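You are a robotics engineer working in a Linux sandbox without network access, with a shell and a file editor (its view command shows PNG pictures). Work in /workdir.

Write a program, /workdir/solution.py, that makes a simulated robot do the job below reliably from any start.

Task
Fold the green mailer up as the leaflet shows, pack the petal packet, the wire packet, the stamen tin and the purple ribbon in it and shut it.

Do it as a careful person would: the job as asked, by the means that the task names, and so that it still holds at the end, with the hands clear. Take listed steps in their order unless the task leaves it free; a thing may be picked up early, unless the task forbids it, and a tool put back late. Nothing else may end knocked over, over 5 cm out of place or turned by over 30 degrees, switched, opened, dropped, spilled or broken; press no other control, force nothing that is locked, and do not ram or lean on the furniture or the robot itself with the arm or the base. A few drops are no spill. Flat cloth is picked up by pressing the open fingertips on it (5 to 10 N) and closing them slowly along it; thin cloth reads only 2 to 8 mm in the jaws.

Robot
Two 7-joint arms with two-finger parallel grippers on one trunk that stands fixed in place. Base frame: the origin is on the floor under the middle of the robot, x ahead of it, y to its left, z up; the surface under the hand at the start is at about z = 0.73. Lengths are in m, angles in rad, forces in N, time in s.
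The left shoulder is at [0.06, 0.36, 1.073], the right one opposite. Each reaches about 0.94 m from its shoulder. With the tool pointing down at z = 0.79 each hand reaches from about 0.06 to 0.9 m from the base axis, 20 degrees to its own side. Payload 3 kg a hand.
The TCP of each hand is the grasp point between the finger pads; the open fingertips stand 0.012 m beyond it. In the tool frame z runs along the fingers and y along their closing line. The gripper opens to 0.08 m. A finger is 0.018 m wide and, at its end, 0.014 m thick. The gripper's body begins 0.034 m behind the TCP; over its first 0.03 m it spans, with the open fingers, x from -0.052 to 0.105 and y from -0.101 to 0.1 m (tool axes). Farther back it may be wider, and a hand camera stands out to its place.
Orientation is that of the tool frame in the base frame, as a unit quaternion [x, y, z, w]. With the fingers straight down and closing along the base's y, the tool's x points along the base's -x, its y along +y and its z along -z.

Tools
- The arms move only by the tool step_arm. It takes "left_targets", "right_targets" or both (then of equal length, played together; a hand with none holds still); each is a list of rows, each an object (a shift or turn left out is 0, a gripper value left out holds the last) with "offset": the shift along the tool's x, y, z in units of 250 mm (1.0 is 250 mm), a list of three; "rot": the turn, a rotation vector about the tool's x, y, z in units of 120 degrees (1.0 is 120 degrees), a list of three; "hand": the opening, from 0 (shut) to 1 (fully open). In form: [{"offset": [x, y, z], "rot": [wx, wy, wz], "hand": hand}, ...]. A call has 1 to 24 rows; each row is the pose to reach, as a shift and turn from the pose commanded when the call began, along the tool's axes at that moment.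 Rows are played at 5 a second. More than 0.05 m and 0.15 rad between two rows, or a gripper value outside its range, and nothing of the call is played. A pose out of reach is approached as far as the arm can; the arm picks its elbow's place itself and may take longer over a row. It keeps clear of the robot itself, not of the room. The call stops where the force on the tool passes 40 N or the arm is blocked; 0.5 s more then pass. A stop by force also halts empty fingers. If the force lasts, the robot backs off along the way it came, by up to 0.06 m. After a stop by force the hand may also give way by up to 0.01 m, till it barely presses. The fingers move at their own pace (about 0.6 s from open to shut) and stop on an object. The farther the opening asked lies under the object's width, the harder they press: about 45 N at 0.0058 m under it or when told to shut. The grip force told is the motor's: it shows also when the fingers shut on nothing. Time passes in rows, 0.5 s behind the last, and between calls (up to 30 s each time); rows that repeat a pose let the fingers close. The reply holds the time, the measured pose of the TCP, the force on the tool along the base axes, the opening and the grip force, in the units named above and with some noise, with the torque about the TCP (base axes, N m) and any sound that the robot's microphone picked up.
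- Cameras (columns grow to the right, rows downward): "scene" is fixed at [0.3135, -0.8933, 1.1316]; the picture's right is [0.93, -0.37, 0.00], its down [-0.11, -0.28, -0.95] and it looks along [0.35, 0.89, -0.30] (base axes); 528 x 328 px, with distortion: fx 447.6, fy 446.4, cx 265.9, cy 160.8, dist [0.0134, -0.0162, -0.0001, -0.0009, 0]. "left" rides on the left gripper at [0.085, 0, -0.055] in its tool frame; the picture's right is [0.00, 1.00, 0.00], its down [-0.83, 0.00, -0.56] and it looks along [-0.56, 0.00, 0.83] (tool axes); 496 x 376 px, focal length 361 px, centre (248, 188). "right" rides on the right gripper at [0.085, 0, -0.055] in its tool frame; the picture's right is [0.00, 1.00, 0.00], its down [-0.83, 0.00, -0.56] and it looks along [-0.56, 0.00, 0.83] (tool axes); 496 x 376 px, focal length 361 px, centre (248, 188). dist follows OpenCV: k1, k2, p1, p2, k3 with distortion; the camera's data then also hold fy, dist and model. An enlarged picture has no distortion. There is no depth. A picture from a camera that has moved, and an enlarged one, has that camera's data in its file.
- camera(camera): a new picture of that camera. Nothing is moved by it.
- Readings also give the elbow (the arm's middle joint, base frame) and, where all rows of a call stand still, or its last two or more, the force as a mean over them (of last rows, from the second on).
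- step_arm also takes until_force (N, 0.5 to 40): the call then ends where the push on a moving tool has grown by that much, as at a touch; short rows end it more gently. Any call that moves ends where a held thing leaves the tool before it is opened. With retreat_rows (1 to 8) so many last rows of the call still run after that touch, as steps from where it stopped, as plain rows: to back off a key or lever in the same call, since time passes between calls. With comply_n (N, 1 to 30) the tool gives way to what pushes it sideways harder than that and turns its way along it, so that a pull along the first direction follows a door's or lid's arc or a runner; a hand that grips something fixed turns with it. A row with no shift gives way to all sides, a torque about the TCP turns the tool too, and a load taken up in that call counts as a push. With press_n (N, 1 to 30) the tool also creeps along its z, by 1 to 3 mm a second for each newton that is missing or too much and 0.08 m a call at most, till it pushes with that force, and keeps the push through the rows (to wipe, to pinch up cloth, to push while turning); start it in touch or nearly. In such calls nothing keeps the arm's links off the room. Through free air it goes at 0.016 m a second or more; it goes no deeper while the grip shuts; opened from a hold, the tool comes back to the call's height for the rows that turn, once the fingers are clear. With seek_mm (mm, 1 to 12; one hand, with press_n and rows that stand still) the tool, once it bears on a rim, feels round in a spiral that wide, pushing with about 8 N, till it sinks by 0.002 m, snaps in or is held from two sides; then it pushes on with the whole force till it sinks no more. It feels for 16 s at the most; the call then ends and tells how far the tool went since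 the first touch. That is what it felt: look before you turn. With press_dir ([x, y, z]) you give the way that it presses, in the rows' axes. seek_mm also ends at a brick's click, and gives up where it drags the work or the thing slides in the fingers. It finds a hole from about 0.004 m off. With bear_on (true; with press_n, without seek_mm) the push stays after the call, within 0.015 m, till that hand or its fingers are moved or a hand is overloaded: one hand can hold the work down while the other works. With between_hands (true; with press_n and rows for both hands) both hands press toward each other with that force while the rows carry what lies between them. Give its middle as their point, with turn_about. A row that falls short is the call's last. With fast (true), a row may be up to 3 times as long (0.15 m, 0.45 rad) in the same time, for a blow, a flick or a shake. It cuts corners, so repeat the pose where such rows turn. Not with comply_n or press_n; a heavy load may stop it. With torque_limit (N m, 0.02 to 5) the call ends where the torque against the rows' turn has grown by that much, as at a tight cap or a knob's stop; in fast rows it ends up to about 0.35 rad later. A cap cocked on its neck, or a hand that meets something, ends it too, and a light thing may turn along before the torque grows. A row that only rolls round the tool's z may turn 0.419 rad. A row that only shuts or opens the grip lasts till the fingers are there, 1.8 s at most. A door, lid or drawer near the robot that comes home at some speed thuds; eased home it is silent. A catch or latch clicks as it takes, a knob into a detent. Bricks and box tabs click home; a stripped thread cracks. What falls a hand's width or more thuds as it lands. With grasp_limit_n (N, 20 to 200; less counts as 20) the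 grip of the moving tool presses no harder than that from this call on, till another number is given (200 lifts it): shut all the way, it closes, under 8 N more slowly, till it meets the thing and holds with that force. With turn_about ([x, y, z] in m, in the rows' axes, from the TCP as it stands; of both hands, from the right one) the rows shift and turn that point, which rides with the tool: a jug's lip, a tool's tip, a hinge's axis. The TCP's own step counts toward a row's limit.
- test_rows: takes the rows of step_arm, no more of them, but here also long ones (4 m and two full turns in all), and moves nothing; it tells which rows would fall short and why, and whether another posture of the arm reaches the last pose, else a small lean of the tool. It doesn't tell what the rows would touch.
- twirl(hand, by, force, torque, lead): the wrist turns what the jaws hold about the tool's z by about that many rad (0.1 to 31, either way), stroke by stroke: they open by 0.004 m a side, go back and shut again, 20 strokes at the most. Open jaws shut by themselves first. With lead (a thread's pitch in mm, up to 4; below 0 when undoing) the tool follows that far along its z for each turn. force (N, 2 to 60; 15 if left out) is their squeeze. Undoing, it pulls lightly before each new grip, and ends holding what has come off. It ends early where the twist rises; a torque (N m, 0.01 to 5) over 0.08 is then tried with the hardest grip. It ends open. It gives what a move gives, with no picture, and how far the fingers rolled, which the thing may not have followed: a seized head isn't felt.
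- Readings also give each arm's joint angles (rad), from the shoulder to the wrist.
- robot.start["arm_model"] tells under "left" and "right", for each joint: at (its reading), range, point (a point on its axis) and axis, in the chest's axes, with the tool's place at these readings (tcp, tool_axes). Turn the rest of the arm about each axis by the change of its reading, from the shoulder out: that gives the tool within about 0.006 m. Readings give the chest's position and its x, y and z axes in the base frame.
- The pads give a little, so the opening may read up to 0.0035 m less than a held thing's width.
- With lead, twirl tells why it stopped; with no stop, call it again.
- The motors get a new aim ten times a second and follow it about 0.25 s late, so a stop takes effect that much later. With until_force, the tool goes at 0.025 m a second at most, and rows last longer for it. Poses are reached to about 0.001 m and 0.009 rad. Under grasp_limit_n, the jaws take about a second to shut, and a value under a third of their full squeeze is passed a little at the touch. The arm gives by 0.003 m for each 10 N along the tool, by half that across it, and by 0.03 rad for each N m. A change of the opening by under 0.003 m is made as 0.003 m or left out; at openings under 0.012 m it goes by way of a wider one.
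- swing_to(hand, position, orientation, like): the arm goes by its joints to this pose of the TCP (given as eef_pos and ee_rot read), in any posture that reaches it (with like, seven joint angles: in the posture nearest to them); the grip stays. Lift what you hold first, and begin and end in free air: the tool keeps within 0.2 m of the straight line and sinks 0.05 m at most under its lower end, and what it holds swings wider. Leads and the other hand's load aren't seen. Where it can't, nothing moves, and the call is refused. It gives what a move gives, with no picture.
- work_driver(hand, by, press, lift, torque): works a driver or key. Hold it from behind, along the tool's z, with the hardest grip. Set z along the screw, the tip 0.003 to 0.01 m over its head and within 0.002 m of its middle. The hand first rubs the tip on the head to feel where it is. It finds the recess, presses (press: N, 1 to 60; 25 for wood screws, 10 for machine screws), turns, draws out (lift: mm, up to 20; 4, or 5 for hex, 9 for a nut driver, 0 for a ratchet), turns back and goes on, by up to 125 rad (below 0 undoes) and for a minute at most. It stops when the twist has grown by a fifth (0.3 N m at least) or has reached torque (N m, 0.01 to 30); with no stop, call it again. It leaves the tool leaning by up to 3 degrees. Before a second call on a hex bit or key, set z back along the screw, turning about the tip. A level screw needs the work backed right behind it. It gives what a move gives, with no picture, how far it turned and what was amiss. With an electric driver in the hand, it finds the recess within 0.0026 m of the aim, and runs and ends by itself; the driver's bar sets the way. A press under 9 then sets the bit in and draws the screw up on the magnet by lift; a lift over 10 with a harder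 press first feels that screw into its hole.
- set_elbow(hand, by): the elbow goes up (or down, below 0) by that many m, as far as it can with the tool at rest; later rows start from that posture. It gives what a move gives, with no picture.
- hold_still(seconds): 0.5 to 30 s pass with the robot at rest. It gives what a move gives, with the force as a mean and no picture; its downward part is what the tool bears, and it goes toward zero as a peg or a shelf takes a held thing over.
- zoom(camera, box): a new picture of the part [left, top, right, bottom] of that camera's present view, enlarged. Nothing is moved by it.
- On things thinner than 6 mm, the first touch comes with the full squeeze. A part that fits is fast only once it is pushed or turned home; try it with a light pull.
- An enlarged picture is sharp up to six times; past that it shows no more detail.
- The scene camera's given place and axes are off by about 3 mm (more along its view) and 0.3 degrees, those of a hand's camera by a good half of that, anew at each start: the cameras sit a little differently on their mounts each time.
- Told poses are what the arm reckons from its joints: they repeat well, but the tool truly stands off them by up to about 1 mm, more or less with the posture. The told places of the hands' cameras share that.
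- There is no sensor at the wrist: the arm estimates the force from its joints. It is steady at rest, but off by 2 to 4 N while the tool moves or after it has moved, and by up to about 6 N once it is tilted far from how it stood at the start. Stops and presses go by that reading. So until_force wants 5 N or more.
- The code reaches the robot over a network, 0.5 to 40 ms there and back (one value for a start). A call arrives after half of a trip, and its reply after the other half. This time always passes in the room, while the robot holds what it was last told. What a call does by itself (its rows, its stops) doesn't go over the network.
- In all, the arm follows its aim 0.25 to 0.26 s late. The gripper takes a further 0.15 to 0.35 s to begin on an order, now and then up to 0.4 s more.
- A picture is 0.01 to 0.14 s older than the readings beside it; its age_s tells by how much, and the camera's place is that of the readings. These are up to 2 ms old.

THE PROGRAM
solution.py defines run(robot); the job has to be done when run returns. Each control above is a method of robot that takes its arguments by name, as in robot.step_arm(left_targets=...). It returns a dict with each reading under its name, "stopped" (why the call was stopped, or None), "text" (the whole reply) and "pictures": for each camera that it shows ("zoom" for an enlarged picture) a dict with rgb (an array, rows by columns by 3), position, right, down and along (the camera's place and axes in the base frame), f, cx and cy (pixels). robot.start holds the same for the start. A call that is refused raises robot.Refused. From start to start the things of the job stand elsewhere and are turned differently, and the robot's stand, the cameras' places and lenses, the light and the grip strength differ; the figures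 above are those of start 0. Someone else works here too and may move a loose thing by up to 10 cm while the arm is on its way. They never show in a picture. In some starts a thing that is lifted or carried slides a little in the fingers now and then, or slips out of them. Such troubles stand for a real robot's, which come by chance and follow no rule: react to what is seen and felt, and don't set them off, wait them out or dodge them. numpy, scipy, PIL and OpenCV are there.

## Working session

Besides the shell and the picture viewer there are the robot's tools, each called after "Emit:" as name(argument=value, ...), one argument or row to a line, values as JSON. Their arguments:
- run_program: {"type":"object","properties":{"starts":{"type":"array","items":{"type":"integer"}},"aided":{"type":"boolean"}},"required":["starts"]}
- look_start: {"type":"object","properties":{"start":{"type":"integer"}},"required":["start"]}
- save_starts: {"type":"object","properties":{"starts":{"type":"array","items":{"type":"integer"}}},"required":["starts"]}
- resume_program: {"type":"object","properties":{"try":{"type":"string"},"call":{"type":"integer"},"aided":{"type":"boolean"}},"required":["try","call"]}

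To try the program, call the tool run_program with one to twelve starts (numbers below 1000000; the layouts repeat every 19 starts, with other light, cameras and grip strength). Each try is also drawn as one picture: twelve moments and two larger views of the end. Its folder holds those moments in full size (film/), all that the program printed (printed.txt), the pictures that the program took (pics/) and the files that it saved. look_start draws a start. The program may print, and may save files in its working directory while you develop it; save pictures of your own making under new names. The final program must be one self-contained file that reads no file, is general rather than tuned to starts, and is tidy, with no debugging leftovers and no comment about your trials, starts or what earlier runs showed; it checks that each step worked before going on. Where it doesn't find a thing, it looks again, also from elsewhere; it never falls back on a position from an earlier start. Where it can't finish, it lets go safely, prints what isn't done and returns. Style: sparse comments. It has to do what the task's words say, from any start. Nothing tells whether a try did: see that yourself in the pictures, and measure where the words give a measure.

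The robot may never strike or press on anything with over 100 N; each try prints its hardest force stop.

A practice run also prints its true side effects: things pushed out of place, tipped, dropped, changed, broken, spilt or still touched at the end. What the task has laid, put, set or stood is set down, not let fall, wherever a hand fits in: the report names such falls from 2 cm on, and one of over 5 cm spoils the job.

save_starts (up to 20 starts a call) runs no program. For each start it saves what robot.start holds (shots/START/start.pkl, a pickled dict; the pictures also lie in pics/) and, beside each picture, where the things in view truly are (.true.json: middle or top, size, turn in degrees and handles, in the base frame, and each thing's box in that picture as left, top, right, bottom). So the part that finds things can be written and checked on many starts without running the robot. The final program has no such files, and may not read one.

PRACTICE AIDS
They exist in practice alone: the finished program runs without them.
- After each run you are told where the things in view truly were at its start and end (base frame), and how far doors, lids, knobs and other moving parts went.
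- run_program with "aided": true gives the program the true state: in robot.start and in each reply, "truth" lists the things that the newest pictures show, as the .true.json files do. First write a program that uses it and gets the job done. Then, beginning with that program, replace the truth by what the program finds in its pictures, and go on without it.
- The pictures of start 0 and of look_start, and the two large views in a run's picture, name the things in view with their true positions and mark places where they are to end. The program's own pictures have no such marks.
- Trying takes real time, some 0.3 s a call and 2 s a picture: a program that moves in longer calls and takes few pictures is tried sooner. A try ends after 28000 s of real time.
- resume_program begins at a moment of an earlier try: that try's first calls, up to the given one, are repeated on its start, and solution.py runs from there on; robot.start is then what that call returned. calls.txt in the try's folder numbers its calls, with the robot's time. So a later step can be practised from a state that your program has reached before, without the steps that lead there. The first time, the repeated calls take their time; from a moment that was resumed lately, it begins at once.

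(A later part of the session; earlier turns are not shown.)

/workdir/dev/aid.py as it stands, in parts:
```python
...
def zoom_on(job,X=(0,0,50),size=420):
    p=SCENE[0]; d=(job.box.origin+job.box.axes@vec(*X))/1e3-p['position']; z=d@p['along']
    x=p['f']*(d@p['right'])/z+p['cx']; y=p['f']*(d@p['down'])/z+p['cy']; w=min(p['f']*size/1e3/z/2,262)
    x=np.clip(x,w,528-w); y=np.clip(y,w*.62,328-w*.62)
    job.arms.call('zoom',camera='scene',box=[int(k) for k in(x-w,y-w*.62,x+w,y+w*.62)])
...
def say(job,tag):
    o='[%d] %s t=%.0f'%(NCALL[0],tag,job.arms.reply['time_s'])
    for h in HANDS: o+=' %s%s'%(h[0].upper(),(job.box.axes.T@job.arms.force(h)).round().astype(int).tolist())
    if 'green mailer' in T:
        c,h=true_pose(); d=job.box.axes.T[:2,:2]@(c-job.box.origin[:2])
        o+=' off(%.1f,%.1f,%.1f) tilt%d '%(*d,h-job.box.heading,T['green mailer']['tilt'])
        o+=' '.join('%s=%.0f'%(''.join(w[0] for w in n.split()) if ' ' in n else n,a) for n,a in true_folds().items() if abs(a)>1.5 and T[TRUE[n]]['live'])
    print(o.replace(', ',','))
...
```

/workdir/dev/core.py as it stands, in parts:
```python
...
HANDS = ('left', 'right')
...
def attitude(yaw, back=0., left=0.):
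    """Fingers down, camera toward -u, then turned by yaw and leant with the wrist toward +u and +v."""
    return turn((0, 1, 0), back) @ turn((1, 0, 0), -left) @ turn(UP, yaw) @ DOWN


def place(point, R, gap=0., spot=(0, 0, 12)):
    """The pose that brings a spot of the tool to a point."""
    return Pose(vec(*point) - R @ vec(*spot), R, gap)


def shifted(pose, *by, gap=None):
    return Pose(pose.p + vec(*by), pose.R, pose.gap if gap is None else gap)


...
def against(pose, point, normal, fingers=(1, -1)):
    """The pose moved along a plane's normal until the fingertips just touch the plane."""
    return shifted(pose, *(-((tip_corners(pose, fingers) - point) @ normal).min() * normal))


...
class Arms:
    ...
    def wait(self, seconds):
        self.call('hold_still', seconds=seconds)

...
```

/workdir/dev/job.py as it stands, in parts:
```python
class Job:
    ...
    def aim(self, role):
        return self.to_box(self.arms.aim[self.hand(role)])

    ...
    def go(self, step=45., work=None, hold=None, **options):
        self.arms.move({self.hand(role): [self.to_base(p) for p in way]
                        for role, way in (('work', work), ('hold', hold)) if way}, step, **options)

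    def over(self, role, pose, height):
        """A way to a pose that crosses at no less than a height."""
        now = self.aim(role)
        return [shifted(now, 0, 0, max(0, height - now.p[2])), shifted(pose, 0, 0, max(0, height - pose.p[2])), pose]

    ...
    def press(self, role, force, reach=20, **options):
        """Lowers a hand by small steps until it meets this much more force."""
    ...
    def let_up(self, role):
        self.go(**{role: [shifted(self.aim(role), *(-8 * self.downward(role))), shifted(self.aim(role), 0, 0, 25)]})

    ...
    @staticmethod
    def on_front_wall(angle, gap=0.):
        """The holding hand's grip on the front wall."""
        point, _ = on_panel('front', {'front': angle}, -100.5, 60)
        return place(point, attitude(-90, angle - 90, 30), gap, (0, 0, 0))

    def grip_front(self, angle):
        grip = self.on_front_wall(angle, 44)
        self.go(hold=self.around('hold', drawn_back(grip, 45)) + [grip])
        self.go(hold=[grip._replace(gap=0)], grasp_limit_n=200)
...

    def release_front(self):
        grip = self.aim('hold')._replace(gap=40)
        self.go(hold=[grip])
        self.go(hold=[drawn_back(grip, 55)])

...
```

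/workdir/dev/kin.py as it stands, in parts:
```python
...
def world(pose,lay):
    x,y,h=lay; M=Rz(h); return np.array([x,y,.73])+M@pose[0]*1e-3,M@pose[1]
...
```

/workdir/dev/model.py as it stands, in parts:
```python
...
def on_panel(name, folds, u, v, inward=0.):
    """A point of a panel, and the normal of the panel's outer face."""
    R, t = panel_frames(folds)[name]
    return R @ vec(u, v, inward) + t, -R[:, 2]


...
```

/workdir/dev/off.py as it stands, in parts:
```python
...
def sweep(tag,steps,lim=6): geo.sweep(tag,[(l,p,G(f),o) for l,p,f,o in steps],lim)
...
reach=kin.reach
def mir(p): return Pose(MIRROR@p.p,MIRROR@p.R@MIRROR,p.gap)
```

```bash
cd /workdir; cat dev/off.py dev/geo.py dev/kin.py; cat dev/sheet dev/last; cat dev/poses.json | head -c 1500; echo; cat runs/049_start0/printed.txt | tail -30
```

```text
import sys; sys.path.insert(0,'/workdir/dev')
import geo,kin
exec(open('/workdir/dev/core.py').read()); exec(open('/workdir/dev/model.py').read())
SH={'front':'front','back':'back','lid':'lid','tuck':'tuck'}
for s in HANDS:
    for a,b in(('front ear','fe'),('back ear','be'),('wing','wing'),('outer','out'),('top','top'),('inner','in')): SH[s+' '+a]=s[0]+b
def G(f): return {SH[k]:v for k,v in f.items()}
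def sweep(tag,steps,lim=6): geo.sweep(tag,[(l,p,G(f),o) for l,p,f,o in steps],lim)
def draw(poses,f,**k): geo.draw(poses,G(f),**k)
reach=kin.reach
def mir(p): return Pose(MIRROR@p.p,MIRROR@p.R@MIRROR,p.gap)
import numpy as np, cv2
from scipy.spatial.transform import Rotation as Rot
D=np.pi/180
def mirror(P): return [(u,-v) for u,v in P]
def flip(P): return [(-u,v) for u,v in P]
EAR=[(59.5,92.5),(112,92.5),(111,119),(96.5,145),(64,145),(59.5,140)]
WING=[(117.5,84.5),(217.5,84.5),(200.5,133.5),(164,133.5),(143,121),(127,108),(119,95)]
PAN={'base':(None,None,None,[(-56.5,-95.5),(56.5,-95.5),(56.5,95.5),(-56.5,95.5)]),
 'front':('base',(-56.5,0),(-1,0),[(-114.5,-93),(-56.5,-93),(-56.5,93),(-114.5,93)]),
 'back':('base',(56.5,0),(1,0),[(114.5,-93),(56.5,-93),(56.5,93),(114.5,93)]),
 'lid':('back',(114.5,0),(1,0),[(114.5,-85),(224,-85),(224,85),(114.5,85)]),
 'tuck':('lid',(224,0),(1,0),[(224,-80),(254,-80),(270,-74),(276,-58),(276,58),(270,74),(254,80),(224,80)])}
for s,n in((1,'l'),(-1,'r')):
    m=(lambda P:P) if s>0 else mirror
    PAN[n+'fe']=('front',(0,92.5*s),(0,s),m(flip(EAR))); PAN[n+'be']=('back',(0,92.5*s),(0,s),m(EAR))
    PAN[n+'wing']=('lid',(0,84.5*s),(0,s),m(WING))
    PAN[n+'out']=('base',(0,96*s),(0,s),m([(-58,96),(58,96),(58,154),(-58,154)]))
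    PAN[n+'top']=(n+'out',(0,154*s),(0,s),m([(-54,154),(54,154),(54,160.5),(-54,160.5)]))
    PAN[n+'in']=(n+'top',(0,160.5*s),(0,s),m([(-54,160.5),(54,160.5),(50.5,217),(40,220),(-40,220),(-50.5,217)]))
def frames(ang):
    T={}
    for n,(par,h,d,P) in PAN.items():
        if par is None: T[n]=(np.eye(3),np.array([0,0,1.5])); continue
        R0,t0=T[par]; ax=np.cross([*d,0],[0,0,1.]); R=Rot.from_rotvec(ax*ang.get(n,0)*D).as_matrix(); h=np.array([*h,0.])
        T[n]=(R0@R,t0+R0@(h-R@h))
    return T
def polyd(Q,P):
    P=np.array(P,float); d=np.full(len(Q),1e9); ins=np.zeros(len(Q),bool)
    for a,b in zip(P,np.roll(P,-1,0)):
        e=b-a; t=np.clip((Q-a)@e/(e@e),0,1); d=np.minimum(d,np.hypot(*(Q-a-t[:,None]*e).T))
        if e[1]: ins^=((a[1]>Q[:,1])!=(b[1]>Q[:,1]))&(Q[:,0]<a[0]+(Q[:,1]-a[1])*e[0]/e[1])
    return np.where(ins,-d,d)
def loft(secs,st=3):
    out=[]
    for (z0,*a),(z1,*b) in zip(secs,secs[1:]):
        for t in np.linspace(0,1,int(abs(z1-z0)/st)+2):
            x0,x1,y0,y1=np.array(a)*(1-t)+np.array(b)*t; z=z0+(z1-z0)*t
            xs=np.linspace(x0,x1,int((x1-x0)/st)+2); ys=np.linspace(y0,y1,int((y1-y0)/st)+2)
            X,Y=np.meshgrid(xs,ys); m=np.ones(X.shape,bool)
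            if 0<t<1: m[1:-1,1:-1]=False
            out.append(np.c_[X[m],Y[m],np.full(m.sum(),z)])
    return np.vstack(out)
def cyl(a,b,r,st=6):
    a,b=np.array(a,float),np.array(b,float); d=b-a; L=np.linalg.norm(d); d/=L
    x=np.cross(d,[.3,.5,.8]); x/=np.linalg.norm(x); y=np.cross(d,x); t=np.linspace(0,2*np.pi,int(6.28*r/st)+4)
    return np.vstack([a+d*s+r*(np.cos(t)[:,None]*x+np.sin(t)[:,None]*y) for s in np.linspace(0,L,int(L/st)+2)])
FIXED={'body':loft([(-34,-19,19,-98,98),(-42,-22,22,-101,101),(-105,-29,29,-96,96)],4),'box':loft([(-45,-52,-29,-22,22),(-81,-52,-29,-22,22)]),
 'cam':np.vstack([loft([(-50,92,100,-13,13),(-65,75,110,-13,13),(-82,86,94,-13,13)]),cyl((28,0,-93),(80,0,-73),6,3)]),'wrist':cyl((0,0,-105),(0,0,-270),50)}
_h={}
def hand(w):
    w=round(w)
    if w not in _h:
        t=loft([(12,-6,6,0,13),(8,-9,9,0,13),(-5,-9,9,0,13)],2); f=loft([(-5.5,-9,9,6,15),(-22,-10.5,10.5,11,24.5),(-34,-10.5,10.5,11,24.5)],2)
        o=np.array([0,w/2,0]); m=np.array([1,-1,1])
        _h[w]=dict(FIXED,**{'tip+':t+o,'tip-':(t+o)*m,'fl+':f+o,'fl-':(f+o)*m})
    return _h[w]
def cloud(pose):
    p,R,w=pose; return {k:v@R.T+p for k,v in hand(w).items()}
def clear(pose,ang,other=None,lim=6):
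    T=frames(ang); out={}; C=cloud(pose)
    for k,X in C.items():
        out[k,'table']=X[:,2].min()
        for n,(R,t) in T.items():
            Q=(X-t)@R; m=np.abs(Q[:,2])<lim+1.5
            if not m.any(): continue
            a=polyd(Q[m,:2],PAN[n][3]); b=np.abs(Q[m,2])-1.5
            out[k,n]=np.where((a>0)&(b>0),np.hypot(a,b),np.maximum(a,b)).min()
    if other is not None:
        from scipy.spatial import cKDTree
        O=cloud(other); tr=cKDTree(np.vstack(list(O.values())))
        for k,X in C.items(): out[k,'other']=tr.query(X[::2],distance_upper_bound=40)[0].min()-12
    return {k:round(float(v),1) for k,v in out.items() if v<lim}
def sweep(tag,steps,lim=6):
    """steps: (label,pose,ang,other)"""
    W={}
    for lab,pose,ang,other in steps:
        for k,v in clear(pose,ang,other,lim).items():
            w=W.setdefault(k,[v,lab,lab,lab]); w[3]=lab
            if v<w[0]: w[0],w[1]=v,lab
    print(tag+':','; '.join('%s/%s %.1f@%s[%s..%s]'%(*k,*w) for k,w in W.items()))
def draw(poses,ang,fn='/tmp/d.png',views=((0,0),(90,0),(0,90),(-40,25)),S=1.1):
    ims=[]
    for az,el in views:
        V=Rot.from_euler('zy',[-az,-el],degrees=True).as_matrix(); im=np.full((480,520,3),255,'u1')
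        pr=lambda X:np.c_[260-(X@V.T)[:,1]*S,(360 if el<80 else 260)-(X@V.T)[:,2]*S].astype('i4')
        for n,(R,t) in frames(ang).items():
            cv2.polylines(im,[pr(np.c_[np.array(PAN[n][3],float),np.zeros(len(PAN[n][3]))]@R.T+t)],True,(0,140,0),2)
        for pose,c in zip(poses,((200,80,0),(0,60,200))):
            for k,X in cloud(pose).items(): cv2.polylines(im,[cv2.convexHull(pr(X))],True,c,1)
        ims.append(im)
    cv2.imwrite(fn,np.vstack([np.hstack(ims[:2]),np.hstack(ims[2:])]) if len(ims)==4 else np.hstack(ims))
def Rx(a): return Rot.from_euler('x',a*D).as_matrix()
def Ry(a): return Rot.from_euler('y',a*D).as_matrix()
def Rz(a): return Rot.from_euler('z',a*D).as_matrix()
DOWN=np.diag([-1.,1,-1]); A=lambda *a: np.array(a,float)
def cs(a): return np.cos(a*D),np.sin(a*D)
def ori(yaw,lu=0,lv=0): return Ry(lu)@Rx(-lv)@Rz(yaw)@DOWN
def at(p,R,e=(0,0,12),w=0): return (A(*p)-R@A(*e),R,w)
import pickle,json,numpy as np
from geo import *
AM=pickle.load(open('/workdir/shots/0/start.pkl','rb'))['arm_model']; CH=np.array([0,0,1.073])
POSES=json.load(open('/workdir/dev/poses.json'))
def rod(a,t):
    K=np.array([[0,-a[2],a[1]],[a[2],0,-a[0]],[-a[1],a[0],0]]); return np.eye(3)+np.sin(t)*K+(1-np.cos(t))*K@K
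def fk(h,q):
    m=AM[h]; R=np.eye(3); t=CH.copy(); P=[];Ax=[]
    for a,p,q0,qi in zip(np.array(m['axis']),np.array(m['point']),m['at'],q):
        a=a/np.linalg.norm(a); P.append(R@p+t); Ax.append(R@a); Ri=rod(a,qi-q0); t=t+R@(p-Ri@p); R=R@Ri
    return R@m['tcp']+t,R@np.array(m['tool_axes']).T,np.array(P),np.array(Ax)
def twist(R,h):
    z=-R[:,2]; ax=np.cross([0,0,1.],z); n=np.linalg.norm(ax); tv=ax/n*np.arctan2(n,z[2]) if n>1e-9 else ax*0
    Y=Rot.from_rotvec(-tv).as_matrix()@R@DOWN; y=np.degrees(np.arctan2(Y[1,0],Y[0,0])); c=-90 if h=='left' else 65
    return tv,(y-c+180)%360-180+c
def ik(h,p,R,q=None):
    lo,hi=np.array(AM[h]['range']).T
    if q is None:
        s=-1 if h=='left' else 1; az=np.arctan2(p[1]+.36*s,p[0]-.06); q=np.array([s*az,.5,0,2.,0,.7,-s*(twist(R,h)[1]*D-az)]); q=np.clip(q,lo,hi)
    for i in range(60):
        t,Rt,P,Ax=fk(h,q); e=np.r_[p-t,.3*Rot.from_matrix(R@Rt.T).as_rotvec()]
        J=np.vstack([np.cross(Ax,t-P).T,.3*Ax.T]); Ji=J.T@np.linalg.inv(J@J.T+2e-4*np.eye(6))
        g=np.array([0,0,-.1*q[2],0,-.02*q[4],0,0])+np.maximum(lo+.3-q,0)*.3+np.minimum(hi-.3-q,0)*.3
        dq=Ji@e+(np.eye(7)-Ji@J)@g*(i<50); q=np.clip(q+dq*min(1,.3/np.abs(dq).max()),lo,hi)
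    return q,np.linalg.norm(e)*1e3,min((q-lo).min(),(hi-q).min())
def caps(h,q):
    t,R,P,Ax=fk(h,q); seg=lambda a,b,r:[(a+(b-a)*s,r) for s in np.linspace(0,1,6)]
    f=P[4]-Ax[4]*.384*np.sign(Ax[4]@(P[4]-P[3]))
    return seg(P[1],P[3],.065)+seg(f,P[4],.06)+seg(P[4],P[6]+0,.055)+seg(t-R[:,2]*.15,t-R[:,2]*.25,.048)
def world(pose,lay):
    x,y,h=lay; M=Rz(h); return np.array([x,y,.73])+M@pose[0]*1e-3,M@pose[1]
def reach(tag,pairs,lays=None):
    """pairs: list of (left pose|None, right pose|None)"""
    out=[]
    for i,lay in (enumerate(POSES) if lays is None else lays.items()):
        err={'left':0,'right':0}; mg={'left':9,'right':9}; gap=999; low=999
        for pr in pairs:
            C=[]
            for h,ps in zip(('left','right'),pr):
                if ps is None: continue
                q,e,m=ik(h,*world(ps,lay)); err[h]=max(err[h],e); mg[h]=min(mg[h],m); C.append(caps(h,q))
                low=min(low,min(c[2]-r-.73 for c,r in C[-1])*1e3)
            if len(C)==2: gap=min(gap,min(np.linalg.norm(a-b)-r-s for a,r in C[0] for b,s in C[1])*1e3)
        f=''.join(' %s%s'%(h[0].upper(),'!%d'%err[h] if err[h]>2 else '~%.2f'%mg[h]) for h in err if err[h]>2 or mg[h]<.15)
        if gap<30: f+=' gap%d'%gap
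        if low<35: f+=' low%d'%low
        if f: out.append('%s:%s'%(i,f))
    print(tag,'reach:',' |'.join(out) or 'ok')
#!/usr/bin/env python3
# sheet [run] [glob] [cols] [width] [first] [last]
import sys,glob,cv2,numpy as np,os
a=sys.argv[1:]+['']*6
run=sorted(glob.glob('/workdir/runs/%s*'%a[0].strip('.')))[-1]
fs=sorted(glob.glob(run+'/pics/*%s.png'%(a[1] or 'zoom')))
fs=[f for f in fs if int(a[4] or 0)<=int(os.path.basename(f).split('_')[0])<=int(a[5] or 9999)]
n=int(a[2] or 3); w=int(a[3] or 480); ims=[]
for f in fs:
    i=cv2.imread(f); h=int(w*i.shape[0]/i.shape[1]); i=cv2.resize(i,(w,h),interpolation=cv2.INTER_AREA)
    cv2.putText(i,os.path.basename(f)[:-4],(4,14),0,.5,(0,255,255),1); ims.append(i)
H=max(i.shape[0] for i in ims); ims=[np.pad(i,((0,H-i.shape[0]),(0,0),(0,0))) for i in ims]
while len(ims)%n: ims.append(0*ims[0])
cv2.imwrite('/tmp/s.png',np.vstack([np.hstack(ims[i:i+n]) for i in range(0,len(ims),n)])); print(run,len(fs))
#!/usr/bin/env python3
# last n cols width gamma  -> /tmp/s.png from newest run
import glob,cv2,numpy as np,sys
a=sys.argv[1:]+['']*6
n=int(a[0] or 6); c=int(a[1] or 3); w=int(a[2] or 496); g=float(a[3] or 1)
run=sorted(glob.glob('/workdir/runs/%s*'%a[4]))[-1]
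fs=sorted(glob.glob(run+'/pics/*.png'),key=lambda f:int(f.split('/')[-1].split('_')[0]))[-n:]
ims=[]
for f in fs:
    i=cv2.imread(f); i=cv2.resize(i,(w,w*3//4),interpolation=cv2.INTER_AREA); i=((i/255.)**g*255).astype(np.uint8); cv2.putText(i,f.split('/')[-1],(4,14),0,.5,(0,255,255),1); ims.append(i)
while len(ims)%c: ims.append(0*ims[0])
cv2.imwrite('/tmp/s.png',np.vstack([np.hstack(ims[i:i+c]) for i in range(0,len(ims),c)]))
[[0.52205, -0.16111, 3.31057], [0.5453, -0.1674, 18.43637], [0.44687, -0.16706, -29.82723], [0.58984, -0.28985, -14.68921], [0.55498, -0.10078, -8.38347], [0.38789, -0.14871, -17.3505], [0.36425, -0.17899, 9.43248], [0.49309, -0.23102, -19.58199], [0.51711, -0.17325, -14.38963], [0.54369, -0.23787, 7.41539], [0.48194, -0.21605, 33.66344], [0.58082, -0.25876, -34.95244], [0.41115, -0.26107, -18.51221], [0.41973, -0.12033, -0.37282], [0.39489, -0.20098, 15.40132], [0.49577, -0.22467, 15.95309], [0.53644, -0.18719, 4.00344], [0.51143, -0.17294, -17.71128], [0.42797, -0.24292, 25.15468]]
[1] look t=311 L[1,-2,-2] R[0,1,3] off(0.0,0.0,0.0) tilt0 front=88 back=88 lfe=90 lt=84 li=96 rfe=89 rbe=90 ro=89 rt=98 ri=48
[3] == top t=311 L[1,-2,-2] R[0,1,3] off(0.1,-0.1,-0.0) tilt0 front=88 back=88 lfe=90 lo=90 lt=84 li=96 rfe=89 rbe=90 ro=89 rt=98 ri=48
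[4] astride t=313 L[0,-2,-2] R[0,-1,2] off(0.1,0.1,-0.1) tilt0 front=88 back=88 lfe=90 lo=90 lt=84 li=96 rfe=89 rbe=89 ro=88 rt=98 ri=42
[5] g32 w32.4 f0 t=314 L[1,-3,-2] R[0,1,1] off(0.2,-0.0,-0.1) tilt0 front=88 back=88 lfe=90 lo=90 lt=84 li=96 rfe=89 rbe=89 ro=89 rt=98 ri=48
[6] g26 w26.6 f1 t=315 L[0,-3,-1] R[1,2,1] off(-0.2,-0.3,-0.2) tilt0 front=88 back=88 lfe=90 lo=90 lt=84 li=96 rfe=90 rbe=90 ro=90 rt=99 ri=56
[7] g20 w21.6 f12 t=316 L[1,-5,-2] R[0,3,2] off(0.2,-0.7,-0.2) tilt0 front=88 back=88 lfe=90 lo=90 lt=84 li=96 rfe=89 rbe=89 ro=89 rt=97 ri=64
    > 8 stopped in row 1 (right hand): the held thing left the tool; the commanded pose is now the measured one
[9] g14 w14.4 f0 t=319 L[1,-1,-1] R[0,0,0] off(1.3,1.1,0.1) tilt0 front=88 back=88 lfe=90 lo=90 lt=84 li=96 rfe=90 rbe=90 ro=90 rt=80 ri=99
    > 10 heard: click, click
[10] g8 w9.4 f28 t=320 L[1,-3,-1] R[-1,2,0] off(0.8,0.0,0.1) tilt0 front=88 back=89 lfe=90 lo=90 lt=83 li=96 rfe=90 rbe=90 ro=90 rt=81 ri=99
[11] g2 w9.4 f27 t=321 L[1,-3,-1] R[-1,1,2] off(0.8,0.2,0.2) tilt0 front=88 back=89 lfe=90 lo=90 lt=83 li=96 rfe=90 rbe=90 ro=90 rt=81 ri=99
[15] == seat_tabs t=323 L[0,0,0] R[1,1,0] off(0.5,0.9,0.0) tilt1 front=89 back=89 lfe=90 lo=90 lt=83 li=96 rfe=90 rbe=90 ro=90 rt=81 ri=98
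[18] == release_front t=326 L[0,0,-2] R[1,1,1] off(0.6,1.2,0.3) tilt0 front=89 back=89 lfe=90 lo=90 lt=83 li=96 rfe=90 rbe=90 ro=90 rt=81 ri=98
```

View /workdir/start0/pics/000_scene.png

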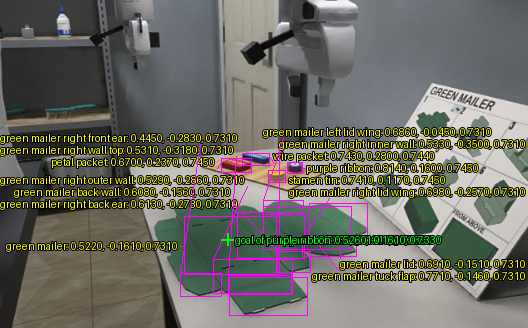

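```bash
cd /workdir; ls runs/049_start0 runs/049_start0/pics | tail -30; python3 -c "
import json
for t in json.load(open('shots/0/pics/000_scene.true.json')) if True else []:
    print(t)
" 2>&1 | cut -c1-400 | head -40; ls shots/0 shots/0/pics
```

```text
runs/049_start0:
calls.txt
film
film.png
pics
printed.txt
solution.py

runs/049_start0/pics:
218_scene.json
218_scene.png
219_zoom.json
219_zoom.png
220_zoom.json
220_zoom.png
232_zoom.json
232_zoom.png
235_zoom.json
235_zoom.png
time_s
things
shots/0:
pics
start.pkl

shots/0/pics:
000_left.json
000_left.png
000_left.true.json
000_right.json
000_right.png
000_right.true.json
000_scene.json
000_scene.png
000_scene.true.json
```

```bash
cd /workdir; python3 -c "
import json
for s in (0,):
  for t in json.load(open('shots/%d/pics/000_scene.true.json'%s))['things']:
    if 'green mailer ' not in t['name']: print(t)
import glob
for s in range(19):
  T={}
  for f in glob.glob('shots/%d/pics/*.true.json'%s):
    for t in json.load(open(f))['things']: T[t['name']]=t
  print(s,' | '.join('%s %d,%d y%d'%(n.split()[0],T[n]['centre'][0]*1e3,T[n]['centre'][1]*1e3,T[n].get('yaw',0)) for n in ('petal packet','wire packet','stamen tin','purple ribbon') if n in T), [n for n in T if 'mailer' not in n and n not in ('petal packet','wire packet','stamen tin','purple ribbon')])
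" 2>&1 | cut -c1-420
```

```text
{'name': 'green mailer', 'centre': [0.522, -0.161, 0.731], 'size': [0.191, 0.113, 0.003], 'yaw': -87.0, 'tilt': 0, 'foot_top_z': [0.73, 0.733], 'box': [184, 216, 276, 274]}
{'name': 'petal packet', 'centre': [0.67, 0.237, 0.745], 'size': [0.07, 0.045, 0.018], 'yaw': 120.0, 'tilt': 0, 'foot_top_z': [0.736, 0.754], 'box': [221, 158, 251, 172]}
{'name': 'wire packet', 'centre': [0.743, 0.28, 0.744], 'size': [0.085, 0.026, 0.017], 'yaw': 120.0, 'tilt': 0, 'foot_top_z': [0.736, 0.753], 'box': [242, 153, 269, 165]}
{'name': 'stamen tin', 'centre': [0.741, 0.117, 0.745], 'size': [0.043, 0.043, 0.018], 'yaw': 30.0, 'tilt': 0, 'foot_top_z': [0.736, 0.754], 'box': [268, 170, 285, 182]}
{'name': 'purple ribbon', 'centre': [0.814, 0.16, 0.745], 'size': [0.04, 0.038, 0.018], 'yaw': -150.0, 'tilt': 0, 'foot_top_z': [0.736, 0.754], 'box': [287, 162, 302, 173]}
0 petal 670,237 y120 | wire 743,280 y120 | stamen 741,117 y30 | purple 814,160 y-150 []
1 petal 514,221 y114 | wire 592,255 y114 | stamen 571,93 y24 | purple 649,127 y-156 []
2 petal 627,223 y-23 | wire 594,145 y-23 | stamen 498,278 y-113 | purple 465,199 y67 ['parts board']
3 petal 742,116 y-96 | wire 657,125 y-96 | stamen 755,256 y174 | purple 671,264 y-6 []
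4 petal 691,232 y-139 | wire 636,297 y-139 | stamen 797,324 y131 | purple 742,388 y-49 []
5 petal 581,179 y-94 | wire 496,185 y-94 | stamen 590,319 y176 | purple 505,324 y-4 ['leaflet', 'parts board']
6 petal 659,260 y-79 | wire 576,243 y-79 | stamen 631,398 y-169 | purple 548,381 y11 ['parts board']
7 petal 599,180 y164 | wire 623,262 y164 | stamen 734,141 y74 | purple 757,223 y-106 ['parts board']
8 petal 739,250 y-11 | wire 723,167 y-11 | stamen 601,276 y-101 | purple 586,193 y79 []
9 petal 519,257 y108 | wire 600,283 y108 | stamen 561,123 y18 | purple 642,149 y-162 ['parts board']
10 petal 577,74 y171 | wire 590,158 y171 | stamen 716,52 y81 | purple 729,136 y-99 ['parts board']
11 petal 578,128 y-105 | wire 496,149 y-105 | stamen 613,263 y165 | purple 531,285 y-15 ['parts board']
12 petal 644,86 y-94 | wire 559,92 y-94 | stamen 653,226 y176 | purple 568,231 y-4 ['parts board']
13 petal 396,345 y83 | wire 481,335 y83 | stamen 380,206 y-7 | purple 464,196 y173 ['parts board']
14 petal 615,79 y-162 | wire 589,160 y-162 | stamen 748,122 y108 | purple 722,203 y-72 ['parts board']
15 petal 674,201 y-16 | wire 650,119 y-16 | stamen 539,240 y-106 | purple 516,158 y74 ['parts board']
16 petal 840,80 y-87 | wire 755,75 y-87 | stamen 833,220 y-177 | purple 748,215 y3 []
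17 petal 616,200 y162 | wire 643,280 y162 | stamen 749,156 y72 | purple 775,236 y-108 []
18 petal 606,288 y66 | wire 684,253 y66 | stamen 549,161 y-24 | purple 626,126 y156 ['parts board']
```

```bash
cd /workdir; python3 -c "
import cv2,numpy as np
ims=[cv2.resize(cv2.imread('shots/%d/pics/000_left.png'%s),(330,250),interpolation=cv2.INTER_AREA) for s in range(19)]+[np.zeros((250,330,3),'u1')]
cv2.imwrite('/tmp/s.png',np.vstack([np.hstack(ims[i:i+5]) for i in range(0,20,5)]))
"
```

```text
(no output)
```

View /tmp/s.png

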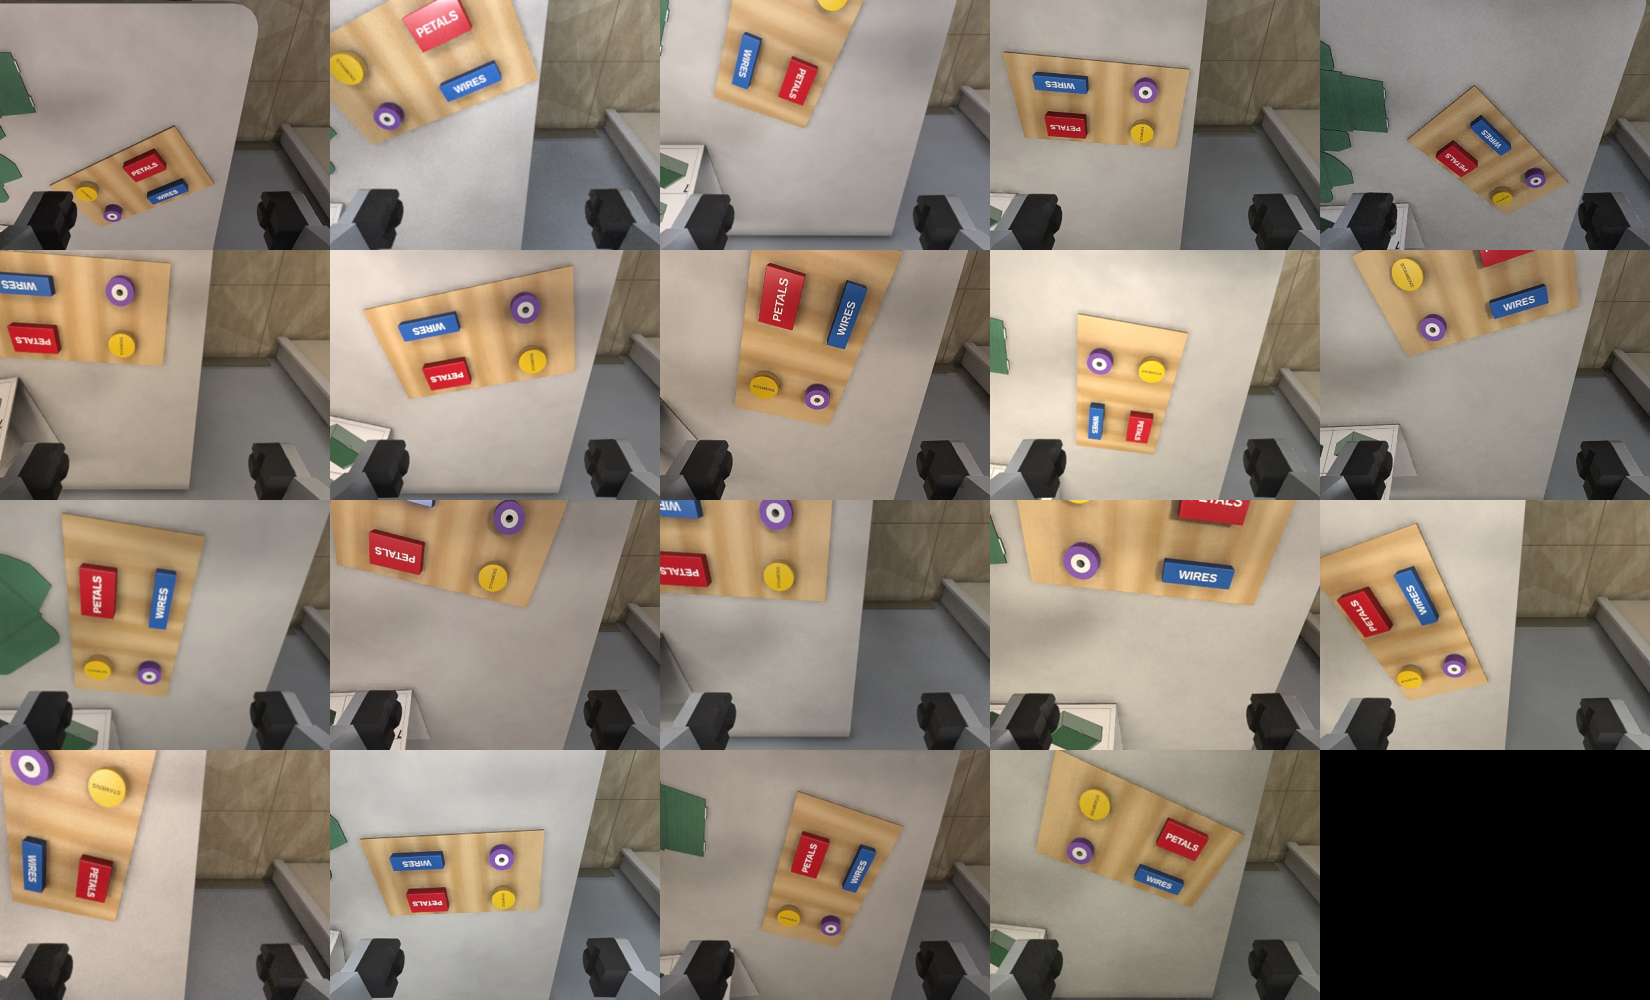

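```bash
cd /workdir; ls runs | head -8; ls runs/00[1-4]*/pics | head -60
```

```text
002_start1
003_start1
004_start13
005_start13
006_start13
007_start13
008_start13
009_start13
runs/002_start1/pics:
000_left.json
000_left.png
000_right.json
000_right.png
000_scene.json
000_scene.png
001_zoom.json
001_zoom.png
004_right.json
004_right.png
005_zoom.json
005_zoom.png
006_zoom.json
006_zoom.png
007_zoom.json
007_zoom.png
008_zoom.json
008_zoom.png

runs/003_start1/pics:
000_left.json
000_left.png
000_right.json
000_right.png
000_scene.json
000_scene.png
002_right.json
002_right.png
003_zoom.json
003_zoom.png
004_zoom.json
004_zoom.png
005_zoom.json
005_zoom.png
006_zoom.json
006_zoom.png
007_zoom.json
007_zoom.png
008_zoom.json
008_zoom.png
009_zoom.json
009_zoom.png
010_zoom.json
010_zoom.png
011_zoom.json
011_zoom.png

runs/004_start13/pics:
000_left.json
000_left.png
000_right.json
000_right.png
000_scene.json
000_scene.png
003_right.json
003_right.png
004_zoom.json
004_zoom.png
005_zoom.json
```

View /workdir/runs/002_start1/pics/001_zoom.png

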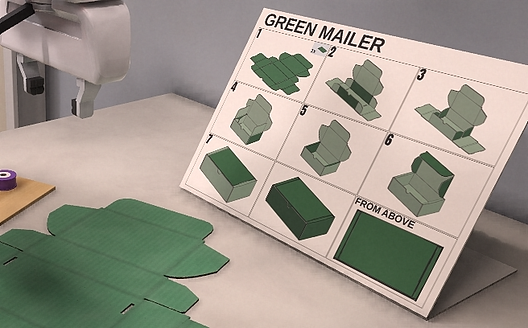

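```bash
cd /workdir; cat > /tmp/c1.py <<'E'
exec(open('/workdir/dev/off.py').read())
TRAY={'front':89,'back':89}
for s in HANDS: TRAY.update({s+' front ear':90,s+' back ear':90,s+' outer':90,s+' top':83,s+' inner':97})
def ofw(angle,gap=0.,v=60,lean=30):
    point,_=on_panel('front',{'front':angle},-100.5,v)
    return place(point,attitude(-90,angle-90,lean),gap,(0,0,0))
lays={'a':(.53,-.18,0),'b':(.55,-.18,0),'c':(.53,-.26,0),'d':(.55,-.26,0)}
for v,lean in((30,25),(25,32),(22,36)):
    H=ofw(89,3,v,lean)
    print(v,lean)
    sweep(' lid',[(L,H,dict(TRAY,lid=L),None) for L in range(0,16,1)],1)
    sweep(' tuck',[(T,H,dict(TRAY,lid=9,tuck=T),None) for T in range(80,121,4)],1)
H=ofw(89,3,25,32)
def on_tuck(L,T):
    point,normal=on_panel('tuck',{'back':89,'lid':L,'tuck':T},262,-25,-1.5)
    return against(place(point,attitude(90,np.interp(T,(0,100),(10,-20)),-15),0,(0,13,12)),point,normal)
seq=[(0,0)]+[(10,T) for T in range(0,101,10)]
sweep('tuck',[(T,on_tuck(L,T),dict(TRAY,lid=L,tuck=T),H) for L,T in seq],8)
reach('tuck',[(mir(on_tuck(L,T)),mir(H)) for L,T in seq[::3]],lays)
def on_wing(W,lean=80):
    point,normal=on_panel('right wing',{'back':89,'right wing':W},178,-120.5,-1.5)
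    gap=np.interp(W,(0,45,90),(0,10,45)) if W<=90 else 60.5-point[0]+np.interp(W,(90,140),(6,-2))
    return against(place(point,attitude(-90,0,-lean),gap,(0,-gap/2-np.interp(W,(70,110),(13,0)),12)),point,normal,(-1,))
Ws=list(range(0,151,10))+[157]
print([round(on_wing(W).gap,1) for W in Ws])
sweep('wing',[(W,on_wing(W),dict(TRAY,tuck=57,**{'right wing':W}),H) for W in Ws],8)
reach('wingL',[(mir(on_wing(W)),mir(H)) for W in Ws[::4]],lays)
def steady(lean=84):
    return place((0,94.5,61),attitude(90,0,lean),60,(-9,0,8))
S=steady()
sweep('steady',[(L,S,dict(TRAY,lid=L,tuck=95,**{'left wing':90}),None) for L in range(0,91,10)],8)
reach('wingR',[(S,on_wing(W)) for W in Ws[::4]],lays)
reach('steady+H',[(S,mir(H))],lays)
for h,p in(('left',S),('left',mir(on_wing(0))),('left',mir(on_wing(157))),('right',on_wing(0)),('right',on_wing(157))):
    print(h,kin.ik(h,*kin.world(p,(.535,-.235,0)))[0].round(2))
print(np.array(kin.AM['left']['range']).round(2).tolist())
E
python3 /tmp/c1.py
```

```text
30 25
 lid: tip+/front -0.0@0[0..15]; tip-/front -0.0@0[0..15]; body/lid -1.5@14[12..15]; body/lwing -0.4@15[14..15]
 tuck: tip+/front -0.0@80[80..120]; tip-/front -0.0@80[80..120]; body/tuck -1.5@108[96..120]
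25 32
 lid: tip+/front -0.0@0[0..15]; tip-/front -0.0@0[0..15]; body/lid -1.5@15[13..15]; body/lwing 0.4@15[15..15]
 tuck: tip+/front -0.0@80[80..120]; tip-/front -0.0@80[80..120]; body/tuck -1.5@112[100..120]
22 36
 lid: tip+/front -0.0@0[0..15]; tip-/front -0.0@0[0..15]; body/lid -1.4@14[13..15]; body/lwing 0.9@15[15..15]
 tuck: tip+/front -0.0@80[80..120]; tip-/front -0.0@80[80..120]; body/tuck -1.3@116[104..120]
tuck: tip+/tuck 0.0@0[0..100]; fl+/tuck 0.9@0[0..20]; tip-/tuck 0.2@100[50..100]
tuck reach: d: L!2
[np.float64(0.0), np.float64(2.2), np.float64(4.4), np.float64(6.7), np.float64(8.9), np.float64(13.9), np.float64(21.7), np.float64(29.4), np.float64(37.2), np.float64(45.0), np.float64(42.0), np.float64(39.0), np.float64(35.0), np.float64(30.0), np.float64(24.2), np.float64(19.2), np.float64(15.3)]
wing: tip-/rwing -0.1@30[0..157]; fl-/rwing 2.7@0[0..30]; tip+/lid -1.1@150[100..157]; tip+/rwing 1.6@130[110..157]; fl+/lid 3.6@140[120..157]; fl+/rwing 6.0@140[120..157]
wingL reach: a: L!144 |b: L!152 |c: L!142 |d: L!159
steady: tip+/lfe 4.3@0[0..90]; tip+/lout 1.5@0[0..90]; tip+/ltop -0.2@0[0..90]; tip+/lin 2.5@0[0..90]; tip-/lbe 4.3@0[0..90]; tip-/lwing 3.0@0[0..90]; tip-/lout 1.5@0[0..90]; tip-/ltop -0.2@0[0..90]; tip-/lin 2.5@0[0..90]; tip-/lid 4.0@40[30..90]; tip+/lwing 3.0@50[50..90]; tip+/lid 4.0@80[80..90]
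wingR reach: a: L!170 |b: L!175 |c: L!158 |d: L!171
steady+H reach: a: L!170 |b: L!175 |c: L!158 |d: L!171
left [-0.59  1.73  1.29  1.89 -1.23  0.11 -3.65]
left [-0.59  1.73  1.42  1.81 -1.12  0.3  -3.65]
left [-0.4   1.73  1.44  1.72 -1.16  0.22 -3.65]
right [-0.51  0.74  0.15  1.87  1.09  1.54  0.53]
right [-0.4   0.66  0.16  2.03  1.2   1.46  0.47]
[[-2.86, 2.86], [-1.73, 1.73], [-2.86, 2.86], [0.1, 3.04], [-2.86, 2.86], [-0.58, 3.12], [-3.65, 2.08]]
```

```bash
cd /workdir; sed -i "s/c=-90 if h=='left' else 65/c=-80 if h=='left' else 70/" dev/kin.py; python3 /tmp/c1.py | tail -12
```

```text
[np.float64(0.0), np.float64(2.2), np.float64(4.4), np.float64(6.7), np.float64(8.9), np.float64(13.9), np.float64(21.7), np.float64(29.4), np.float64(37.2), np.float64(45.0), np.float64(42.0), np.float64(39.0), np.float64(35.0), np.float64(30.0), np.float64(24.2), np.float64(19.2), np.float64(15.3)]
wing: tip-/rwing -0.1@30[0..157]; fl-/rwing 2.7@0[0..30]; tip+/lid -1.1@150[100..157]; tip+/rwing 1.6@130[110..157]; fl+/lid 3.6@140[120..157]; fl+/rwing 6.0@140[120..157]
wingL reach: ok
steady: tip+/lfe 4.3@0[0..90]; tip+/lout 1.5@0[0..90]; tip+/ltop -0.2@0[0..90]; tip+/lin 2.5@0[0..90]; tip-/lbe 4.3@0[0..90]; tip-/lwing 3.0@0[0..90]; tip-/lout 1.5@0[0..90]; tip-/ltop -0.2@0[0..90]; tip-/lin 2.5@0[0..90]; tip-/lid 4.0@40[30..90]; tip+/lwing 3.0@50[50..90]; tip+/lid 4.0@80[80..90]
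wingR reach: a: low26 |b: low26 |c: low26 |d: low26
steady+H reach: a: low26 |b: low26 |c: low26 |d: low26
left [-0.1   1.12  0.79  1.8   1.63  0.72  0.24]
left [0.19 0.85 0.38 1.73 1.71 0.95 0.53]
left [0.27 0.9  0.44 1.64 1.77 0.84 0.52]
right [-0.51  0.74  0.15  1.87  1.09  1.54  0.53]
right [-0.4   0.66  0.16  2.03  1.2   1.46  0.47]
[[-2.86, 2.86], [-1.73, 1.73], [-2.86, 2.86], [0.1, 3.04], [-2.86, 2.86], [-0.58, 3.12], [-3.65, 2.08]]
```

```bash
cd /workdir; python3 - <<'E'
s=open('dev/job.py').read()
s=s.replace('''    def on_front_wall(angle, gap=0.):
        """The holding hand's grip on the front wall."""
        point, _ = on_panel('front', {'front': angle}, -100.5, 60)
        return place(point, attitude(-90, angle - 90, 30), gap, (0, 0, 0))

    def grip_front(self, angle):
        grip = self.on_front_wall(angle, 44)
''','''    def on_front_wall(angle, gap=0., v=60):
        """The holding hand's grip on the front wall."""
        point, _ = on_panel('front', {'front': angle}, -100.5, v)
        return place(point, attitude(-90, angle - 90, 30), gap, (0, 0, 0))

    def grip_front(self, angle, v=60, gap=44):
        grip = self.on_front_wall(angle, gap, v)
''')
s=s.replace('''        grip = self.aim('hold')._replace(gap=40)
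''','''        grip = self.aim('hold')._replace(gap=gap)
''').replace('def release_front(self):','def release_front(self, gap=40):')
s+='''    def fold_tuck(self):
        """The holding hand's body stops the lid while the tuck is pushed over it."""
        def on_tuck(lid, tuck):
            point, normal = on_panel('tuck', {'back': 89, 'lid': lid, 'tuck': tuck}, 262, -25, -1.5)
            R = attitude(90, np.interp(tuck, (0, 100), (10, -20)), -15)
            return against(place(point, R, 0, (0, 13, 12)), point, normal)

        self.go(work=self.over('work', on_tuck(-12, 0), 250)); say(self,'ready')
        self.go(15., work=[on_tuck(0, 0), on_tuck(12, 0)]); say(self,'lid')
        self.go(work=[on_tuck(12, a) for a in range(10, 101, 9)])
        self.arms.wait(6); say(self,'dwell')
        self.go(work=[on_tuck(12 * t, 55 + 45 * t) for t in (.8, .6, .4, .2, 0)] + [shifted(on_tuck(0, 55), 0, 0, 45)]); say(self,'rest')

    def fold_wing(self):
        """A level hand sweeps the wing round and squeezes it against the lid."""
        def on_wing(angle):
            point, normal = on_panel('right wing', {'back': 89, 'right wing': angle}, 178, -120.5, -1.5)
            gap = np.interp(angle, (45, 90), (10, 45))
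            if angle > 90:
                gap = 60.5 - point[0] + np.interp(angle, (90, 140), (6, -2))
            spot = (0, -gap / 2 - np.interp(angle, (70, 110), (13, 0)), 12)
            return against(place(point, attitude(-90, 0, -80), gap, spot), point, normal, (-1,))

        ready = shifted(on_wing(0), 18, 0, 0)
        self.go(work=[shifted(self.aim('work'), 0, -200 - self.aim('work').p[1], 0),
                      place((20, -190, 190), ready.R, ready.gap), shifted(ready, 0, -45, 0), ready]); say(self,'ready')
        for seq in(range(0,41,10),range(50,91,10),range(100,131,10),(138,145,151,157)):
            self.go(work=[on_wing(a) for a in seq], slips=True); say(self,'wing')
        self.arms.wait(8); say(self,'dwell')
        self.go(work=[on_wing(a) for a in (140, 125, 110, 95, 85)] + [shifted(on_wing(85), 0, -45, 0)], slips=True); say(self,'rest')

    def steady_box(self):
        """The holding hand bears on the top of its side wall, clear of the lid's way."""
        above = place((0, 94.5, 65), attitude(90, 0, 82), 60, (-9, 0, 8))
        self.go(hold=[shifted(above, 0, 30, 30), above]); say(self,'above')
        self.press('hold', 13, 14)

    def close_lid(self):
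        """The front finger curls the tuck in behind the front wall, the rear one follows on the lid."""
        def on_tuck(lid, tuck):
            point, normal = on_panel('tuck', {'back': 89, 'lid': lid, 'tuck': tuck}, 256, -15, -1.5)
            return against(place(point, attitude(90, min(0, 49 - lid)), 48, (0, 24, 12)), point, normal, (1,))

        def on_lid(lid):
            point, _ = on_panel('lid', {'back': 89, 'lid': lid}, 186, -15, -1.5)
            return place(point, attitude(90, -18), 80, (0, -40, 12))

        lid, tuck = self.box.folds['lid'], self.box.folds['tuck']
        first = on_tuck(lid, tuck)
        self.go(work=[shifted(self.aim('work'), 0, -60, 60), place((30, -200, 240), first.R, 48),
                      shifted(first, 8, 0, 35), shifted(first, 3, 0, 5)]); say(self,'ready')
        for seq in(range(0,21,5),range(25,41,5),(44,48,52,56),(59,62),(65,68),(71,74)):
            self.go(work=[on_tuck(a, np.interp(a, (0, 15, 54, 64, 74), (tuck, tuck + 8, 110, 110, 100))) for a in seq], slips=True); say(self,'L%d'%seq[-1])
            if seq[-1] in (62,74): zoom_on(self)
        self.go(8., work=[on_lid(75)], slips=True); say(self,'handover')
        self.go(work=[on_lid(a) for a in (78, 81, 84, 87, 89, 91, 92)])
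        self.arms.wait(8); say(self,'dwell')
        self.go(10., work=[shifted(on_lid(92), 0, 0, 60)]); say(self,'rest')

'''
open('dev/job.py','w').write(s)
E
cat > /tmp/x.py <<'E'
def prep(j):
    j.side='right'; j.go(work=[place((-72,-250,130),attitude(45),80)],hold=[place((-72,200,150),attitude(-90),80)])
    j.side='left'; j.grip_front(89,26,24)
def handover(j):
    j.side='right'; j.steady_box(); say(j,'steady'); j.side='left'; j.release_front(24); j.side='right'
def off(j):
    j.let_up('hold'); j.go(hold=[shifted(j.aim('hold'),0,60,40)]); j.arms.wait(10)
E
dev/b "prep,J.fold_tuck,J.fold_wing,handover,J.fold_wing,relook,J.close_lid,off" /tmp/x.py
cat >> /tmp/c1.py <<'E'
def on_tuck(lid, tuck):
    point, normal = on_panel('tuck', {'back': 89, 'lid': lid, 'tuck': tuck}, 256, -15, -1.5)
    return against(place(point, attitude(90, min(0, 49 - lid)), 48, (0, 24, 12)), point, normal, (1,))
def on_lid(lid):
    point, _ = on_panel('lid', {'back': 89, 'lid': lid}, 186, -15, -1.5)
    return place(point, attitude(90, -18), 80, (0, -40, 12))
W={'left wing':92,'right wing':92}
for L in (0,20,40,48,54,60,64,70,74):
    T=np.interp(L,(0,15,54,64,74),(57,65,110,110,100))
    sweep('close',[(L,on_tuck(L,T),dict(TRAY,lid=L,tuck=T,**W),S)],8)
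sweep('lid',[(L,on_lid(L),dict(TRAY,lid=L,tuck=95,**W),S) for L in range(75,93,3)],8)
print(on_tuck(74,100).p+on_tuck(74,100).R@(0,-24,12),on_lid(75).p+on_lid(75).R@(0,-40,12))
reach('close',[(S,on_tuck(0,57)),(S,on_tuck(74,100)),(S,on_lid(90))],lays)
E
python3 /tmp/c1.py | tail -12
```

```text
close: tip+/tuck 0.0@0[0..0]
close: tip+/tuck -0.0@20[20..20]
close: tip+/tuck 0.0@40[40..40]; tip-/lid 3.8@40[40..40]
close: tip+/tuck -0.0@48[48..48]; tip-/lid -0.3@48[48..48]
close: tip+/tuck 0.0@54[54..54]; tip-/lid 0.0@54[54..54]
close: tip+/tuck 0.0@60[60..60]; tip-/lid 0.0@60[60..60]
close: tip+/tuck 0.0@64[64..64]; tip-/lid 0.0@64[64..64]
close: tip+/front 4.0@70[70..70]; tip+/tuck 0.0@70[70..70]; tip-/lid -0.8@70[70..70]
close: tip+/front -1.3@74[74..74]; tip+/tuck -0.0@74[74..74]; tip-/lid -1.2@74[74..74]
lid: tip-/lid 0.0@75[75..90]
[ -9.08899564 -15.          80.21287171] [-10.80451565 -15.          80.6411298 ]
close reach: a: low26 |b: low26 |c: low26 |d: low26
```

```bash
cd /workdir; sed -i 's/(65,68),(71,74))/(65,68),(71,))/; s/in (62,74): zoom/in (62,71): zoom/; s/\[on_lid(75)\]/[on_lid(72)]/; s/for a in (78, 81, 84/for a in (75, 78, 81, 84/' dev/job.py; dev/b "prep,J.fold_tuck,J.fold_wing,handover,J.fold_wing,relook,J.close_lid,off" /tmp/x.py; cp /tmp/x.py dev/x4.py
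```

```text
(no output)
```

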